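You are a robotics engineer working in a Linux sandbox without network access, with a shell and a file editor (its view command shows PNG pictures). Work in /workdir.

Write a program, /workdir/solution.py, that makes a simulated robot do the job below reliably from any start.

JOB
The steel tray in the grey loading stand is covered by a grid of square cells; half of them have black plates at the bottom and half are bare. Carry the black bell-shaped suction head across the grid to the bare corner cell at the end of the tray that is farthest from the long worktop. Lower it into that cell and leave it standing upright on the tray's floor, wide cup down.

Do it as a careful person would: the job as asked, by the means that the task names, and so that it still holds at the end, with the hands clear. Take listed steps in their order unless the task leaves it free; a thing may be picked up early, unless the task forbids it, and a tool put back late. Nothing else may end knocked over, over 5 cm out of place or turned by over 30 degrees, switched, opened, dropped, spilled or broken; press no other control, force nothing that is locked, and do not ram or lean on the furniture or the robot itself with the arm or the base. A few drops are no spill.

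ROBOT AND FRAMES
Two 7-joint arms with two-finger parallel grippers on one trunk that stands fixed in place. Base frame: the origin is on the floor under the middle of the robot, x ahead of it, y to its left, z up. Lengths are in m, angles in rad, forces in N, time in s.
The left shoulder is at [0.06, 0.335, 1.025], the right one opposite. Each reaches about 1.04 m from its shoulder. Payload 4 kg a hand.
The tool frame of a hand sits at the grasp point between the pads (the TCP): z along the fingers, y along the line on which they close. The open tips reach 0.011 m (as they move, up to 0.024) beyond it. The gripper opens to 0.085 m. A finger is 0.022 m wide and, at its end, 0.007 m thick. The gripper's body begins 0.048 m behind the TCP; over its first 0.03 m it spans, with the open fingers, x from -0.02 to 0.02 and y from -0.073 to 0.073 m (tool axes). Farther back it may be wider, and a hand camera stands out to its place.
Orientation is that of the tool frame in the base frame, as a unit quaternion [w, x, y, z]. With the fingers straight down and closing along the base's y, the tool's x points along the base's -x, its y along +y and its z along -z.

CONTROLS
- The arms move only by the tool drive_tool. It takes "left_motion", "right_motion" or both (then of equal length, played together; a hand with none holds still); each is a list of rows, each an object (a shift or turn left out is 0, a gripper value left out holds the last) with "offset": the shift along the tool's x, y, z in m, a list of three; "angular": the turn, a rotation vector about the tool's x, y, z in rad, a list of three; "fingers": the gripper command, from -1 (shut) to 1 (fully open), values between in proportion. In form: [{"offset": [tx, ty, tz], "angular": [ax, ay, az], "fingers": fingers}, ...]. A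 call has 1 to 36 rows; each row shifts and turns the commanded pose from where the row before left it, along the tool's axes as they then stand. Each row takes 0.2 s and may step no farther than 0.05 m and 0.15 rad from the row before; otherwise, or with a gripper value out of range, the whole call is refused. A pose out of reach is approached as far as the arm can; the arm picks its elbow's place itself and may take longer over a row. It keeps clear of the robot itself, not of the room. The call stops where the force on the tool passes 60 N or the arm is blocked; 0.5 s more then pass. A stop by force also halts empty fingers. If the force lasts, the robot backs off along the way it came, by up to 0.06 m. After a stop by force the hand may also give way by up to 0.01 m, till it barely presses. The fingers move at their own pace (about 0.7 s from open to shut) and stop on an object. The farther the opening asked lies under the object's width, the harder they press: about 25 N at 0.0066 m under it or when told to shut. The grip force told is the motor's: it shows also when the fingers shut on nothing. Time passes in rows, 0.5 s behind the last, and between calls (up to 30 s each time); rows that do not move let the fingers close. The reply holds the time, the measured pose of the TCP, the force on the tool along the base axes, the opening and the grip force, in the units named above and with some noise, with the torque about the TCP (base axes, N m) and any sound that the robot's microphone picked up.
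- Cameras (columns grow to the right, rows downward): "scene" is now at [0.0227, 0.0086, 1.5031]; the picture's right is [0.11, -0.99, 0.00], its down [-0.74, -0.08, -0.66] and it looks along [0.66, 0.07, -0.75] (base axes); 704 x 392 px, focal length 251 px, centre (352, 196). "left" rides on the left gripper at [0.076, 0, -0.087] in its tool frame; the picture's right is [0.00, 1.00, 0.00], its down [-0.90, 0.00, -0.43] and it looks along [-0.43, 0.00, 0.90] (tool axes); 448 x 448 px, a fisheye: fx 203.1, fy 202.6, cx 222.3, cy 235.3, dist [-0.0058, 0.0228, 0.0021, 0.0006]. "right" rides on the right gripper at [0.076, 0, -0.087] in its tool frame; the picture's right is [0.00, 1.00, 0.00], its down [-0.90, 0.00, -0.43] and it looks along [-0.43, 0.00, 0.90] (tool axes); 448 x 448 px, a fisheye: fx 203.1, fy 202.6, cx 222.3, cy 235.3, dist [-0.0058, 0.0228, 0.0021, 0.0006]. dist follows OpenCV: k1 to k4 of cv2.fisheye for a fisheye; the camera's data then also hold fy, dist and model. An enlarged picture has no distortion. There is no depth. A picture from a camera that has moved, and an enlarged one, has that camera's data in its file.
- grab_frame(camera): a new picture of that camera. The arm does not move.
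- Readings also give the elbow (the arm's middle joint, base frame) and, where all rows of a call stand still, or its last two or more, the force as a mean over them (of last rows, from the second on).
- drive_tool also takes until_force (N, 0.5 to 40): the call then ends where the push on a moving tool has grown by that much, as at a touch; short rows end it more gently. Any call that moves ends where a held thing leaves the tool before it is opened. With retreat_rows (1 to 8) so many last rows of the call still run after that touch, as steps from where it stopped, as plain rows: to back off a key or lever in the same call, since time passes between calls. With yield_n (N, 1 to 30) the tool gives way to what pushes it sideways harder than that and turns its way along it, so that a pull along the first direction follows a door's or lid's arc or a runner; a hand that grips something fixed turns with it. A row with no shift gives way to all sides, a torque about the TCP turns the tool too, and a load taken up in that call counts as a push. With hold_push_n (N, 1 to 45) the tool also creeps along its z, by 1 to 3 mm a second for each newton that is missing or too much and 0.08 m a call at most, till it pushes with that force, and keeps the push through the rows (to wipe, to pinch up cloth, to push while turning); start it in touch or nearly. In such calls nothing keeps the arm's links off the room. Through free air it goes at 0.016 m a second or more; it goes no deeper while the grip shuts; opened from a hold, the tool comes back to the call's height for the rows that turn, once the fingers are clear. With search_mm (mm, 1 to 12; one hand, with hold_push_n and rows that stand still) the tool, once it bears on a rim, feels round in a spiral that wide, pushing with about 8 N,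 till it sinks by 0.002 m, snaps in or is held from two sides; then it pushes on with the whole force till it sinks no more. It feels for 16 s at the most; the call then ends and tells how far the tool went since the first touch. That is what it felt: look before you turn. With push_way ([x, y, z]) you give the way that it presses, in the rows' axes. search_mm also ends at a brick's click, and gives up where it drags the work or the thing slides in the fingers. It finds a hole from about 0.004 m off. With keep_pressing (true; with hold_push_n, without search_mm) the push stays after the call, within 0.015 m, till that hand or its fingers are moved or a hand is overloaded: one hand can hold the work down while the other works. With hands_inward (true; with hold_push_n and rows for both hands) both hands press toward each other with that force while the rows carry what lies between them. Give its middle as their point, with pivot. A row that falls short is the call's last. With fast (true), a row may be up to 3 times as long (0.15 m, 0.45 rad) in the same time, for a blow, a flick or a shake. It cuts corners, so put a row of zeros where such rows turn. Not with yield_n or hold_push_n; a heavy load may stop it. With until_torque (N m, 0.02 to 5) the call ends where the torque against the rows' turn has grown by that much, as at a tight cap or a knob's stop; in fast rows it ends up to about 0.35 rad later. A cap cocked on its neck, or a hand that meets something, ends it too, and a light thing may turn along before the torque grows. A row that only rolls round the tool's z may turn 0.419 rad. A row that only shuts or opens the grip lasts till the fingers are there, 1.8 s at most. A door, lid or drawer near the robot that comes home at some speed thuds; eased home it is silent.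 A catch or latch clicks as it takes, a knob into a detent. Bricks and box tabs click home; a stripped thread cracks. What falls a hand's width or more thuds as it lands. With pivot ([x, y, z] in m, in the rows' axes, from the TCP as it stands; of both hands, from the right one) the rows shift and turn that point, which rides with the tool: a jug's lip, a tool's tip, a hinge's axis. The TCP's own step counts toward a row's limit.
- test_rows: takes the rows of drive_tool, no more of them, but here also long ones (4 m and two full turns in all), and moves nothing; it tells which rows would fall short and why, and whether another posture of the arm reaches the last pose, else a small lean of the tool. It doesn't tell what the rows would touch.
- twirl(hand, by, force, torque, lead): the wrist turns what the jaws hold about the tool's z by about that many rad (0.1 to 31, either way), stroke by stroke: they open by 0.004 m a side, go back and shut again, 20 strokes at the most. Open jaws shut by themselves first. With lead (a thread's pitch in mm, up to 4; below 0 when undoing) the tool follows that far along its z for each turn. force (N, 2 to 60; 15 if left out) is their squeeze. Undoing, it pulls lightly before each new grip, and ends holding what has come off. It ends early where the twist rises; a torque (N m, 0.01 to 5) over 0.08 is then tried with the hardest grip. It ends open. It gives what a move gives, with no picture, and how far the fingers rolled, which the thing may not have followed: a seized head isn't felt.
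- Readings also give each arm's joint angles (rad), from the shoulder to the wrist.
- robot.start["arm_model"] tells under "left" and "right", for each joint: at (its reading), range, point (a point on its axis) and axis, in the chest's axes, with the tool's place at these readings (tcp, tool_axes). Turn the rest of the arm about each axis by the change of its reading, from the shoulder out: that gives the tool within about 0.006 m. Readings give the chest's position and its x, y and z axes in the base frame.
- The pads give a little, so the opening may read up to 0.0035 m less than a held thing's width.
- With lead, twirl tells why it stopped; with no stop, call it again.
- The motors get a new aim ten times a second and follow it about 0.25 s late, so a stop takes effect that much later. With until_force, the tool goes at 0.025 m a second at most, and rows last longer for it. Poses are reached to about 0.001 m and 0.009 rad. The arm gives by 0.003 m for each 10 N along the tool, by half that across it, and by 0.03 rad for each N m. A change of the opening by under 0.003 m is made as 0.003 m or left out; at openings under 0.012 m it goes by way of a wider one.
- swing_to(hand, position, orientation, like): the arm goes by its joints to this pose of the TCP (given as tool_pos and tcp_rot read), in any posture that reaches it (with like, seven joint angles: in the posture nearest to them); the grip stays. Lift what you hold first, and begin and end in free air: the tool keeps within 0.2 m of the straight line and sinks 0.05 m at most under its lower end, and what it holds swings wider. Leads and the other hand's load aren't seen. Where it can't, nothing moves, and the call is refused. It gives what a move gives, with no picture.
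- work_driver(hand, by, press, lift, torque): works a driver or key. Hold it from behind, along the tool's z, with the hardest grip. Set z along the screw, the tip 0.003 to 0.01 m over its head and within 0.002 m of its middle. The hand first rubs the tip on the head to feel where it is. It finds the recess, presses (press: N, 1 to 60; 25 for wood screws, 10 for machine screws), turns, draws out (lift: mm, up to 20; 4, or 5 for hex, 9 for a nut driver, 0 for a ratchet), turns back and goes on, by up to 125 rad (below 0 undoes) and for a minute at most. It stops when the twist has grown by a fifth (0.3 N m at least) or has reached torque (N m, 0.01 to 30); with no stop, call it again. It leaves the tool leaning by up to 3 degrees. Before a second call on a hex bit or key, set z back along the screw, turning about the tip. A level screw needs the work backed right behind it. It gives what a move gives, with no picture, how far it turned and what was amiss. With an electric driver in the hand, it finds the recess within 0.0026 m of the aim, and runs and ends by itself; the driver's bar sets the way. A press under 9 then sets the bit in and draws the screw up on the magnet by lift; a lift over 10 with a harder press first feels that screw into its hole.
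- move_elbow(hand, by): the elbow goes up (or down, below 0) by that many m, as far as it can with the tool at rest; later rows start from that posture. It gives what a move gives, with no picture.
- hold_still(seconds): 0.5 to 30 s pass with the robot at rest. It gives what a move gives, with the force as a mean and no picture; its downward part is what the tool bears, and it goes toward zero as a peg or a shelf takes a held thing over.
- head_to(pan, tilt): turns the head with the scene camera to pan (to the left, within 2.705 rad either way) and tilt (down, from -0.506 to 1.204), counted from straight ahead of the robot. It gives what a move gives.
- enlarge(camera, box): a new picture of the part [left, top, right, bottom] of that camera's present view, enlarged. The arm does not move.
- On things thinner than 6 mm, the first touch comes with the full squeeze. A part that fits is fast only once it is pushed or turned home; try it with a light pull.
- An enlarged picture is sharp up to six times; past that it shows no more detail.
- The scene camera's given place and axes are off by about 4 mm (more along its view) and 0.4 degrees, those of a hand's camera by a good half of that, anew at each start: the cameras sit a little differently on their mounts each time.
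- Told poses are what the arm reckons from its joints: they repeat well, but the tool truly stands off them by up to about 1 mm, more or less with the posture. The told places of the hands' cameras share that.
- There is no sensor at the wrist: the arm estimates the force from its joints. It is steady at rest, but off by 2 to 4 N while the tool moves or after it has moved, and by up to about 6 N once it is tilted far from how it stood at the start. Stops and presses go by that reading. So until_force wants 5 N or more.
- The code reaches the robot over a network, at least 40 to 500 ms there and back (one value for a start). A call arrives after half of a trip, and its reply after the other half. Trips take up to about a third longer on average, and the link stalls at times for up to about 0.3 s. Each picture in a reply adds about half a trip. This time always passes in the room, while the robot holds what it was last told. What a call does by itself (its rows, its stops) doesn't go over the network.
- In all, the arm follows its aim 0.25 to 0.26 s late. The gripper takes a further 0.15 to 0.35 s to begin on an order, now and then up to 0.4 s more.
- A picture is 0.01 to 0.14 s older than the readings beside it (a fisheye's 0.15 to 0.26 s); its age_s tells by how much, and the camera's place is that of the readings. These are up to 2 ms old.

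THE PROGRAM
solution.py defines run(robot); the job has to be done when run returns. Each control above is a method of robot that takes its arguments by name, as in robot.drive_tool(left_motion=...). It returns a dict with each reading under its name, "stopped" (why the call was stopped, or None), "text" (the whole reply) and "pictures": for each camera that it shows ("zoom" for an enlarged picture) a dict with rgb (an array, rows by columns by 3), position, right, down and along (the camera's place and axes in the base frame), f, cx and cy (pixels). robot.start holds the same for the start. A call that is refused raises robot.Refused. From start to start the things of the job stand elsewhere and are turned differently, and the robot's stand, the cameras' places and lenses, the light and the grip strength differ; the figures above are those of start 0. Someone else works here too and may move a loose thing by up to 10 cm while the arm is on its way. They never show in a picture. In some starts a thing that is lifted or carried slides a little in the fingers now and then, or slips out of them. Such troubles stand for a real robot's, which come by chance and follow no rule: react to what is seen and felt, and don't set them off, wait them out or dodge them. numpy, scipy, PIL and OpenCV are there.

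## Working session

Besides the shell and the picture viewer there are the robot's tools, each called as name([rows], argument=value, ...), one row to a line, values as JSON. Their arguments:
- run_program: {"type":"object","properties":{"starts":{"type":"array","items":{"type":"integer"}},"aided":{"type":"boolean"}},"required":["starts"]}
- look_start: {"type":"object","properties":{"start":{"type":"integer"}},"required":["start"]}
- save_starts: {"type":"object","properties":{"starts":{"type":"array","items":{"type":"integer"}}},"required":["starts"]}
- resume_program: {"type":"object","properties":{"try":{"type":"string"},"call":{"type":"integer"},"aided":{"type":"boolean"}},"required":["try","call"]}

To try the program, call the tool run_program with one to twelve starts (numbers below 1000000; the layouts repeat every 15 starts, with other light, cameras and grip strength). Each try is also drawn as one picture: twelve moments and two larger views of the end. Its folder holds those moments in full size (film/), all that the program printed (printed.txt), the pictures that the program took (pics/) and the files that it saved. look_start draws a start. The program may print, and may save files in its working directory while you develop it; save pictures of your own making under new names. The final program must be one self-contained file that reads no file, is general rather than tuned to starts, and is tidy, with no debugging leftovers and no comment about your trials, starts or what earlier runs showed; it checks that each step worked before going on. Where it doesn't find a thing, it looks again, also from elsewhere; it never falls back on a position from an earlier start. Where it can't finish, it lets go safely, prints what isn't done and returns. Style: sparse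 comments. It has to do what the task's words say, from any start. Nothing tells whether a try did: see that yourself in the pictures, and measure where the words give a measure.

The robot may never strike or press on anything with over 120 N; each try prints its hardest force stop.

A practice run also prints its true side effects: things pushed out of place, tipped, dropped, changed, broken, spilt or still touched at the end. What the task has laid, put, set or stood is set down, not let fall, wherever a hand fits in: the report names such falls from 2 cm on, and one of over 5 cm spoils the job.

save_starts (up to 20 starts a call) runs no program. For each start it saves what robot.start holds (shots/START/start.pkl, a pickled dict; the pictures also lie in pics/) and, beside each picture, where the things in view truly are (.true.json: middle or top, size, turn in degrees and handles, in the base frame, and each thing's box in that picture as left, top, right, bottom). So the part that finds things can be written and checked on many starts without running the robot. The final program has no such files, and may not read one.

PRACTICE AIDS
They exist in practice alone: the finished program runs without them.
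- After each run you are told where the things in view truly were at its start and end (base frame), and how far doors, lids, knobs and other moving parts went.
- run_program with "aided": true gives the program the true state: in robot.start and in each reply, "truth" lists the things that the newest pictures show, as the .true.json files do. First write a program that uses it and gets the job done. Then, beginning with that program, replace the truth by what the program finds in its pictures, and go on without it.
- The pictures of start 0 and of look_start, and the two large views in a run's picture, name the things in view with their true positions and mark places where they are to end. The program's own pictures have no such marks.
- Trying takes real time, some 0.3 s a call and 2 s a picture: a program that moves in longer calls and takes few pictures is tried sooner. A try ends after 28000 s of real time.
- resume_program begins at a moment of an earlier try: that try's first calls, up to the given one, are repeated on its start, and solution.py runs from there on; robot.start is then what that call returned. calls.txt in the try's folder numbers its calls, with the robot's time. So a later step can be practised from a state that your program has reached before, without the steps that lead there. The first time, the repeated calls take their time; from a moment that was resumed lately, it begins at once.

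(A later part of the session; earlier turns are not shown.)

run_program(starts=[3012,3013,3014,48211,170456,392020,655337,901236])

```text
start 3012: the program ran to its end; ended at 104 s after 104 calls; force stops 0; side effects: none; picture: runs/025_start3012/film.png
truly, at the start (base frame, m): suction head middle [0.646, 0.251, 0.89], turned -55.0 degrees; first outer open grid cell top [0.728, -0.188, 0.795], turned 135.0 degrees; loading stand middle [0.746, -0.034, 0.43], turned 135.0 degrees; disc deburrer plug middle [0.286, 0.431, 0.912], turned 135.0 degrees; vent button middle [0.646, 0.251, 0.922], slid to -0.0 (shut 0.0, open 0.003); disc deburrer cord middle [0.321, 0.489, 0.896]; black nest plate middle [0.662, -0.026, 0.8], turned 135.0 degrees; abrasive disc middle [0.21, 0.564, 0.961], turned to 0.0 degrees (shut 0.0, open 360.0)
truly, at the end (base frame, m): suction head middle [0.727, -0.188, 0.825], turned -85.0 degrees; first outer open grid cell top [0.728, -0.188, 0.795], turned 135.0 degrees; loading stand middle [0.746, -0.034, 0.43], turned 135.0 degrees; machined bush middle [0.454, 0.606, 0.902], turned 135.0 degrees; disc deburrer plug middle [0.286, 0.431, 0.912], turned 135.0 degrees; disc deburrer cord middle [0.321, 0.489, 0.896]; machined bush middle [0.502, 0.654, 0.902], turned 135.0 degrees; red-ringed short bush middle [0.408, 0.652, 0.902], turned 135.0 degrees; finished part carrier middle [0.431, 0.629, 0.876], turned 135.0 degrees; abrasive disc middle [0.21, 0.564, 0.961], turned to 0.0 degrees (shut 0.0, open 360.0); machined bush middle [0.456, 0.7, 0.902], turned 135.0 degrees; square cover plate middle [0.663, 0.578, 0.871], turned 131.0 degrees; square cover plate middle [0.738, 0.505, 0.871],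 turned 136.0 degrees
truly, parts that move: vent button slides from 0 (shut) to 3 (open) mm: -0 at the start, -0 to -0 on the way, -0 at the end; abrasive disc turns from 0 (shut) to 360 (open) degrees: 0 at the start, 0 to 0 on the way, 0 at the end; sliding carrier plate slides from 0 (shut) to 240 (open) mm: 0 at the start, 0 to 0 on the way, 0 at the end
The suction head stands in the bare corner cell.

start 3013: the program ran to its end; ended at 107 s after 72 calls; force stops 0; side effects: none; picture: runs/025_start3013/film.png
truly, at the start (base frame, m): suction head middle [0.585, 0.202, 0.89], turned 70.0 degrees; first outer open grid cell top [0.764, -0.153, 0.795], turned 135.0 degrees; loading stand middle [0.782, 0.001, 0.43], turned 135.0 degrees; disc deburrer plug middle [0.321, 0.467, 0.912], turned 135.0 degrees; disc deburrer cord middle [0.357, 0.524, 0.896]
truly, at the end (base frame, m): suction head middle [0.764, -0.153, 0.825], turned 42.0 degrees; first outer open grid cell top [0.764, -0.153, 0.795], turned 135.0 degrees; loading stand middle [0.782, 0.001, 0.43], turned 135.0 degrees; disc deburrer plug middle [0.321, 0.467, 0.912], turned 135.0 degrees; disc deburrer cord middle [0.357, 0.524, 0.896]; machined bush middle [0.49, 0.642, 0.902], turned 135.0 degrees; abrasive disc middle [0.245, 0.599, 0.961], turned to 0.0 degrees (shut 0.0, open 360.0); red-ringed short bush middle [0.444, 0.688, 0.902], turned 135.0 degrees; finished part carrier middle [0.467, 0.665, 0.876], turned 135.0 degrees; machined bush middle [0.537, 0.689, 0.902], turned 135.0 degrees; square cover plate middle [0.617, 0.622, 0.871], turned 131.0 degrees; machined bush middle [0.491, 0.735, 0.902], turned 135.0 degrees; square cover plate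 middle [0.693, 0.549, 0.871], turned 136.0 degrees
truly, parts that move: abrasive disc turns from 0 (shut) to 360 (open) degrees: 0 at the start, 0 to 0 on the way, 0 at the end; vent button slides from 0 (shut) to 3 (open) mm: -0 at the start, -0 to -0 on the way, -0 at the end; sliding carrier plate slides from 0 (shut) to 240 (open) mm: 0 at the start, 0 to 0 on the way, 0 at the end
The suction head stands in the bare corner cell.

start 3014: the program ran to its end; ended at 96 s after 84 calls; force stops 0; side effects: none; picture: runs/025_start3014/film.png
truly, at the start (base frame, m): suction head middle [0.466, 0.117, 0.89], turned -32.0 degrees; first outer open grid cell top [0.693, -0.153, 0.795], turned 135.0 degrees; loading stand middle [0.711, 0.001, 0.43], turned 135.0 degrees; vent button middle [0.466, 0.117, 0.922], slid to -0.0 (shut 0.0, open 0.003); disc deburrer plug middle [0.25, 0.467, 0.912], turned 135.0 degrees
truly, at the end (base frame, m): suction head middle [0.694, -0.152, 0.825], turned -62.0 degrees; first outer open grid cell top [0.693, -0.153, 0.795], turned 135.0 degrees; loading stand middle [0.711, 0.001, 0.43], turned 135.0 degrees; machined bush middle [0.419, 0.642, 0.902], turned 135.0 degrees; disc deburrer plug middle [0.25, 0.467, 0.912], turned 135.0 degrees; disc deburrer cord middle [0.286, 0.524, 0.896]; machined bush middle [0.467, 0.689, 0.902], turned 135.0 degrees; finished part carrier middle [0.396, 0.665, 0.876], turned 135.0 degrees; red-ringed short bush middle [0.373, 0.688, 0.902], turned 135.0 degrees; abrasive disc middle [0.175, 0.599, 0.961], turned to 0.0 degrees (shut 0.0, open 360.0); machined bush middle [0.421, 0.735, 0.902], turned 135.0 degrees; square cover plate middle [0.673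, 0.659, 0.871], turned 131.0 degrees; square cover plate middle [0.749, 0.586, 0.871], turned 136.0 degrees
truly, parts that move: vent button slides from 0 (shut) to 3 (open) mm: -0 at the start, -0 to -0 on the way, -0 at the end; abrasive disc turns from 0 (shut) to 360 (open) degrees: 0 at the start, 0 to 0 on the way, 0 at the end; sliding carrier plate slides from 0 (shut) to 240 (open) mm: 0 at the start, 0 to 0 on the way, 0 at the end
Looking again: the head is not in the fingers
The suction head stands in the bare corner cell.

start 48211: the program ran to its end; ended at 122 s after 82 calls; force stops 0; side effects: none; picture: runs/025_start48211/film.png
truly, at the start (base frame, m): suction head middle [0.742, 0.293, 0.89], turned -102.0 degrees; first outer open grid cell top [0.764, -0.224, 0.795], turned 135.0 degrees; loading stand middle [0.782, -0.07, 0.43], turned 135.0 degrees; abrasive disc middle [0.245, 0.528, 0.961], turned to 0.0 degrees (shut 0.0, open 360.0); disc deburrer cord middle [0.357, 0.453, 0.896]; red-ringed short bush middle [0.444, 0.617, 0.902], turned 135.0 degrees; disc deburrer plug middle [0.321, 0.396, 0.912], turned 135.0 degrees; machined bush middle [0.49, 0.571, 0.902], turned 135.0 degrees; finished part carrier middle [0.467, 0.594, 0.876], turned 135.0 degrees; machined bush middle [0.491, 0.665, 0.902], turned 135.0 degrees; parts scale middle [0.375, 0.785, 0.879], turned 135.0 degrees; machined bush middle [0.537, 0.619, 0.902], turned 135.0 degrees; reject bin middle [0.092, 0.742, 0.915], turned 135.0 degrees; lid middle [0.255, 0.919, 0.933], turned 135.0 degrees; parts scale tare button middle [0.397, 0.885, 0.889], slid to -0.0 (shut 0.0, open 0.002); sample tin middle [0.255, 0.919, 0.9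], turned 135.0 degrees
truly, at the end (base frame, m): suction head middle [0.765, -0.223, 0.825], turned -138.0 degrees; first outer open grid cell top [0.764, -0.224, 0.795], turned 135.0 degrees; loading stand middle [0.782, -0.07, 0.43], turned 135.0 degrees; machined bush middle [0.49, 0.571, 0.902], turned 135.0 degrees; disc deburrer cord middle [0.357, 0.453, 0.896]; disc deburrer plug middle [0.321, 0.396, 0.912], turned 135.0 degrees; abrasive disc middle [0.245, 0.528, 0.961], turned to 0.0 degrees (shut 0.0, open 360.0); red-ringed short bush middle [0.444, 0.617, 0.902], turned 135.0 degrees; finished part carrier middle [0.467, 0.594, 0.876], turned 135.0 degrees; machined bush middle [0.537, 0.619, 0.902], turned 135.0 degrees; machined bush middle [0.491, 0.665, 0.902], turned 135.0 degrees; square cover plate middle [0.73, 0.575, 0.871], turned 131.0 degrees; parts scale middle [0.375, 0.785, 0.879], turned 135.0 degrees
truly, parts that move: abrasive disc turns from 0 (shut) to 360 (open) degrees: 0 at the start, 0 to 0 on the way, 0 at the end; parts scale tare button slides from 0 (shut) to 2 (open) mm: -0 at the start, -0 to -0 on the way, -0 at the end; vent button slides from 0 (shut) to 3 (open) mm: -0 at the start, -0 to -0 on the way, -0 at the end; sliding carrier plate slides from 0 (shut) to 240 (open) mm: 0 at the start, 0 to 0 on the way, 0 at the end
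The suction head stands in the bare corner cell.

start 170456: the program ran to its end; ended at 84 s after 70 calls; force stops 0; side effects: none; picture: runs/025_start170456/film.png
truly, at the start (base frame, m): suction head middle [0.653, 0.157, 0.89], turned -160.0 degrees; first outer open grid cell top [0.764, -0.224, 0.795], turned 135.0 degrees; loading stand middle [0.782, -0.07, 0.43], turned 135.0 degrees; disc deburrer plug middle [0.321, 0.396, 0.912], turned 135.0 degrees; disc deburrer cord middle [0.357, 0.453, 0.896]; abrasive disc middle [0.245, 0.528, 0.961], turned to 0.0 degrees (shut 0.0, open 360.0)
truly, at the end (base frame, m): suction head middle [0.764, -0.223, 0.825], turned 169.0 degrees; first outer open grid cell top [0.764, -0.224, 0.795], turned 135.0 degrees; loading stand middle [0.782, -0.07, 0.43], turned 135.0 degrees; machined bush middle [0.49, 0.571, 0.902], turned 135.0 degrees; disc deburrer cord middle [0.357, 0.453, 0.896]; disc deburrer plug middle [0.321, 0.396, 0.912], turned 135.0 degrees; abrasive disc middle [0.245, 0.528, 0.961], turned to 0.0 degrees (shut 0.0, open 360.0); red-ringed short bush middle [0.444, 0.617, 0.902], turned 135.0 degrees; finished part carrier middle [0.467, 0.594, 0.876], turned 135.0 degrees; machined bush middle [0.537, 0.619, 0.902], turned 135.0 degrees; machined bush middle [0.491, 0.665, 0.902], turned 135.0 degrees; parts scale middle [0.375, 0.785, 0.879], turned 135.0 degrees; square cover plate middle [0.757, 0.601, 0.871], turned 131.0 degrees
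truly, parts that move: abrasive disc turns from 0 (shut) to 360 (open) degrees: 0 at the start, 0 to 0 on the way, 0 at the end; vent button slides from 0 (shut) to 3 (open) mm: -0 at the start, -0 to -0 on the way, -0 at the end; sliding carrier plate slides from 0 (shut) to 240 (open) mm: 0 at the start, 0 to 0 on the way, 0 at the end
The suction head stands in the bare corner cell.

start 392020: the program ran to its end; ended at 92 s after 76 calls; force stops 0; side effects: none; picture: runs/025_start392020/film.png
truly, at the start (base frame, m): suction head middle [0.703, 0.284, 0.89], turned -96.0 degrees; first outer open grid cell top [0.728, -0.188, 0.795], turned 135.0 degrees; loading stand middle [0.746, -0.034, 0.43], turned 135.0 degrees; abrasive disc middle [0.21, 0.564, 0.961], turned to 0.0 degrees (shut 0.0, open 360.0); disc deburrer cord middle [0.321, 0.489, 0.896]; disc deburrer plug middle [0.286, 0.431, 0.912], turned 135.0 degrees; red-ringed short bush middle [0.408, 0.652, 0.902], turned 135.0 degrees; machined bush middle [0.454, 0.606, 0.902], turned 135.0 degrees; finished part carrier middle [0.431, 0.629, 0.876], turned 135.0 degrees; machined bush middle [0.456, 0.7, 0.902], turned 135.0 degrees; machined bush middle [0.502, 0.654, 0.902], turned 135.0 degrees; parts scale middle [0.339, 0.82, 0.879], turned 135.0 degrees; reject bin middle [0.057, 0.778, 0.915], turned 135.0 degrees; parts scale tare button middle [0.361, 0.92, 0.889], slid to -0.0 (shut 0.0, open 0.002); lid middle [0.219, 0.955, 0.933], turned 135.0 degrees; sample tin middle [0.219, 0.955, 0.9], turned 135.0 degrees
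truly, at the end (base frame, m): suction head middle [0.73, -0.188, 0.825], turned -122.0 degrees; first outer open grid cell top [0.728, -0.188, 0.795], turned 135.0 degrees; loading stand middle [0.746, -0.034, 0.43], turned 135.0 degrees; machined bush middle [0.454, 0.606, 0.902], turned 135.0 degrees; disc deburrer plug middle [0.286, 0.431, 0.912], turned 135.0 degrees; disc deburrer cord middle [0.321, 0.489, 0.896]; machined bush middle [0.502, 0.654, 0.902], turned 135.0 degrees; red-ringed short bush middle [0.408, 0.652, 0.902], turned 135.0 degrees; finished part carrier middle [0.431, 0.629, 0.876], turned 135.0 degrees; abrasive disc middle [0.21, 0.564, 0.961], turned to 0.0 degrees (shut 0.0, open 360.0); machined bush middle [0.456, 0.7, 0.902], turned 135.0 degrees; square cover plate middle [0.683, 0.598, 0.871], turned 131.0 degrees; square cover plate middle [0.759, 0.525, 0.871], turned 136.0 degrees
truly, parts that move: abrasive disc turns from 0 (shut) to 360 (open) degrees: 0 at the start, 0 to 0 on the way, 0 at the end; parts scale tare button slides from 0 (shut) to 2 (open) mm: -0 at the start, -0 to -0 on the way, -0 at the end; vent button slides from 0 (shut) to 3 (open) mm: -0 at the start, -0 to -0 on the way, -0 at the end; sliding carrier plate slides from 0 (shut) to 240 (open) mm: 0 at the start, 0 to 0 on the way, 0 at the end
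The suction head stands in the bare corner cell.

start 655337: the program ran to its end; ended at 105 s after 71 calls; force stops 0; side effects: none; picture: runs/025_start655337/film.png
truly, at the start (base frame, m): suction head middle [0.513, 0.197, 0.89], turned 61.0 degrees; first outer open grid cell top [0.693, -0.153, 0.795], turned 135.0 degrees; loading stand middle [0.711, 0.001, 0.43], turned 135.0 degrees; vent button middle [0.513, 0.197, 0.922], slid to -0.0 (shut 0.0, open 0.003); disc deburrer plug middle [0.25, 0.467, 0.912], turned 135.0 degrees; black nest plate middle [0.626, 0.009, 0.8], turned 135.0 degrees
truly, at the end (base frame, m): suction head middle [0.694, -0.152, 0.825], turned 30.0 degrees; first outer open grid cell top [0.693, -0.153, 0.795], turned 135.0 degrees; loading stand middle [0.711, 0.001, 0.43], turned 135.0 degrees; machined bush middle [0.419, 0.642, 0.902], turned 135.0 degrees; disc deburrer plug middle [0.25, 0.467, 0.912], turned 135.0 degrees; disc deburrer cord middle [0.286, 0.524, 0.896]; square cover plate middle [0.549, 0.619, 0.871], turned 131.0 degrees; square cover plate middle [0.624, 0.547, 0.871], turned 136.0 degrees; machined bush middle [0.467, 0.689, 0.902], turned 135.0 degrees; finished part carrier middle [0.396, 0.665, 0.876], turned 135.0 degrees; red-ringed short bush middle [0.373, 0.688, 0.902], turned 135.0 degrees; abrasive disc middle [0.175, 0.599, 0.961], turned to 0.0 degrees (shut 0.0, open 360.0); machined bush middle [0.421, 0.735, 0.902], turned 135.0 degrees
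truly, parts that move: vent button slides from 0 (shut) to 3 (open) mm: -0 at the start, -0 to -0 on the way, -0 at the end; abrasive disc turns from 0 (shut) to 360 (open) degrees: 0 at the start, 0 to 0 on the way, 0 at the end; sliding carrier plate slides from 0 (shut) to 240 (open) mm: 0 at the start, 0 to 0 on the way, 0 at the end
The suction head stands in the bare corner cell.

start 901236: the program ran to its end; ended at 101 s after 85 calls; force stops 0; side effects: none; picture: runs/025_start901236/film.png
truly, at the start (base frame, m): suction head middle [0.671, 0.291, 0.89], turned 14.0 degrees; first outer open grid cell top [0.728, -0.188, 0.795], turned 135.0 degrees; loading stand middle [0.746, -0.034, 0.43], turned 135.0 degrees; disc deburrer plug middle [0.286, 0.431, 0.912], turned 135.0 degrees; disc deburrer cord middle [0.321, 0.489, 0.896]; vent button middle [0.671, 0.291, 0.922], slid to -0.0 (shut 0.0, open 0.003); abrasive disc middle [0.21, 0.564, 0.961], turned to 0.0 degrees (shut 0.0, open 360.0); black nest plate middle [0.662, -0.026, 0.8], turned 135.0 degrees; machined bush middle [0.454, 0.606, 0.902], turned 135.0 degrees
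truly, at the end (base frame, m): suction head middle [0.727, -0.187, 0.825], turned -23.0 degrees; first outer open grid cell top [0.728, -0.188, 0.795], turned 135.0 degrees; loading stand middle [0.746, -0.034, 0.43], turned 135.0 degrees; machined bush middle [0.454, 0.606, 0.902], turned 135.0 degrees; disc deburrer plug middle [0.286, 0.431, 0.912], turned 135.0 degrees; disc deburrer cord middle [0.321, 0.489, 0.896]; machined bush middle [0.502, 0.654, 0.902], turned 135.0 degrees; red-ringed short bush middle [0.408, 0.652, 0.902], turned 135.0 degrees; finished part carrier middle [0.431, 0.629, 0.876], turned 135.0 degrees; abrasive disc middle [0.21, 0.564, 0.961], turned to 0.0 degrees (shut 0.0, open 360.0); machined bush middle [0.456, 0.7, 0.902], turned 135.0 degrees; square cover plate middle [0.653, 0.569, 0.871], turned 131.0 degrees; square cover plate middle [0.729, 0.496, 0.871], turned 136.0 degrees
truly, parts that move: vent button slides from 0 (shut) to 3 (open) mm: -0 at the start, -0 to -0 on the way, -0 at the end; abrasive disc turns from 0 (shut) to 360 (open) degrees: 0 at the start, 0 to 0 on the way, 0 at the end; sliding carrier plate slides from 0 (shut) to 240 (open) mm: 0 at the start, 0 to 0 on the way, 0 at the end
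Looking again: the head is out of this hand's reach
The suction head stands in the bare corner cell.
```

```bash
cd /workdir && for d in runs/025_*; do echo -n "$(basename $d) enl $(grep -c enlarge $d/calls.txt); "; done; echo; md5sum solution.py prog.py
```

```text
025_start170456 enl 3; 025_start3012 enl 7; 025_start3013 enl 3; 025_start3014 enl 5; 025_start392020 enl 3; 025_start48211 enl 5; 025_start655337 enl 4; 025_start901236 enl 4; 
910e9bdd8a77d5ac7a4c6137d44187bc  solution.py
910e9bdd8a77d5ac7a4c6137d44187bc  prog.py
```

```bash
cd /workdir && python - <<'E'
import glob,cv2,numpy as np,os
def strip(files,w=200):
    ims=[]
    for f in files:
        im=cv2.resize(cv2.imread(f),(w,w)); cv2.putText(im,os.path.basename(f)[:-4],(3,14),0,0.5,(0,0,255),1); ims.append(im)
    while len(ims)%6: ims.append(np.zeros_like(ims[0]))
    return np.vstack([np.hstack(ims[i:i+6]) for i in range(0,len(ims),6)])
a=[f for f in sorted(glob.glob('runs/025_start3014/pics/*.png')) if 'scene' not in f and '000_' not in f]
b=[f for f in sorted(glob.glob('runs/025_start901236/pics/*.png')) if 'scene' not in f and '000_' not in f]
cv2.imwrite('pics/a.png',np.vstack([strip(a[4:22]),strip(b[:6])]))
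print([os.path.basename(f)[:-4] for f in a])
E
```

```text
['007_zoom', '011_right', '013_right', '016_right', '020_right', '026_right', '028_right', '031_right', '033_right', '035_right', '038_right', '039_left', '040_zoom', '042_right', '050_right', '052_zoom', '054_right', '059_right', '065_right', '067_zoom', '069_right', '071_right', '076_right', '093_right', '095_zoom']
```

View /workdir/pics/a.png

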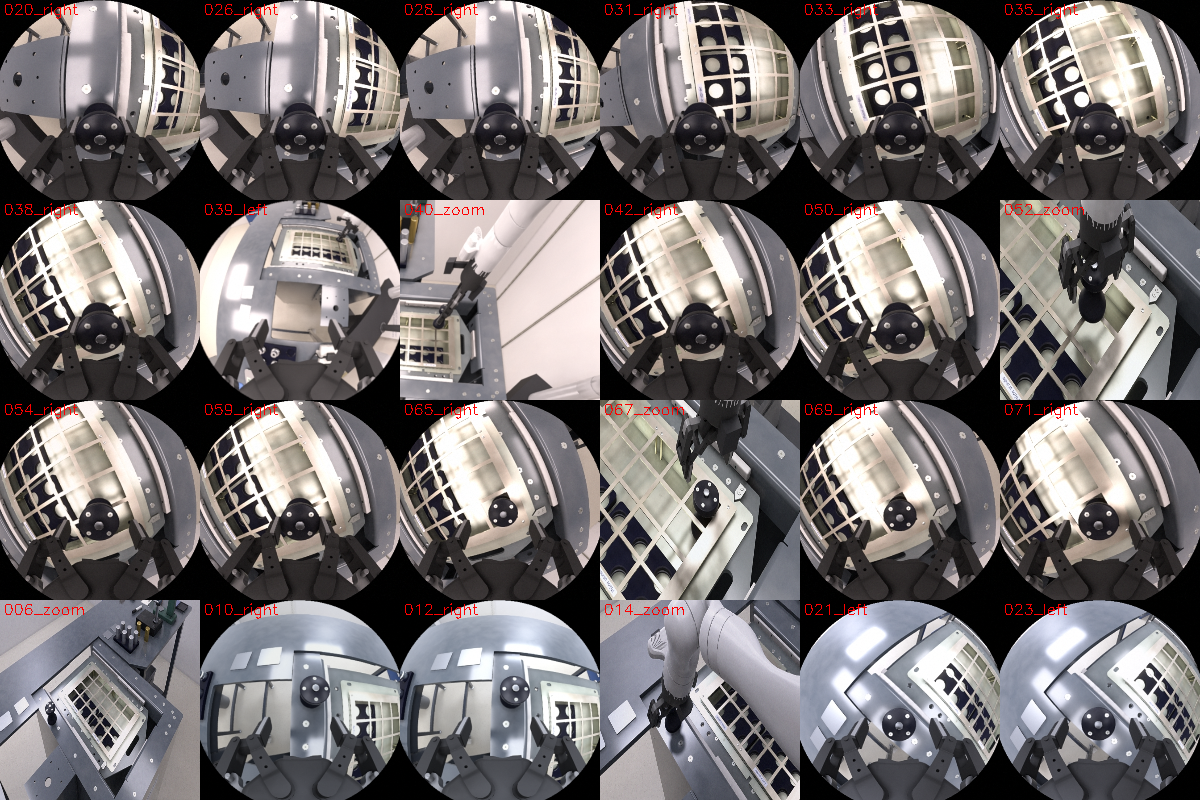

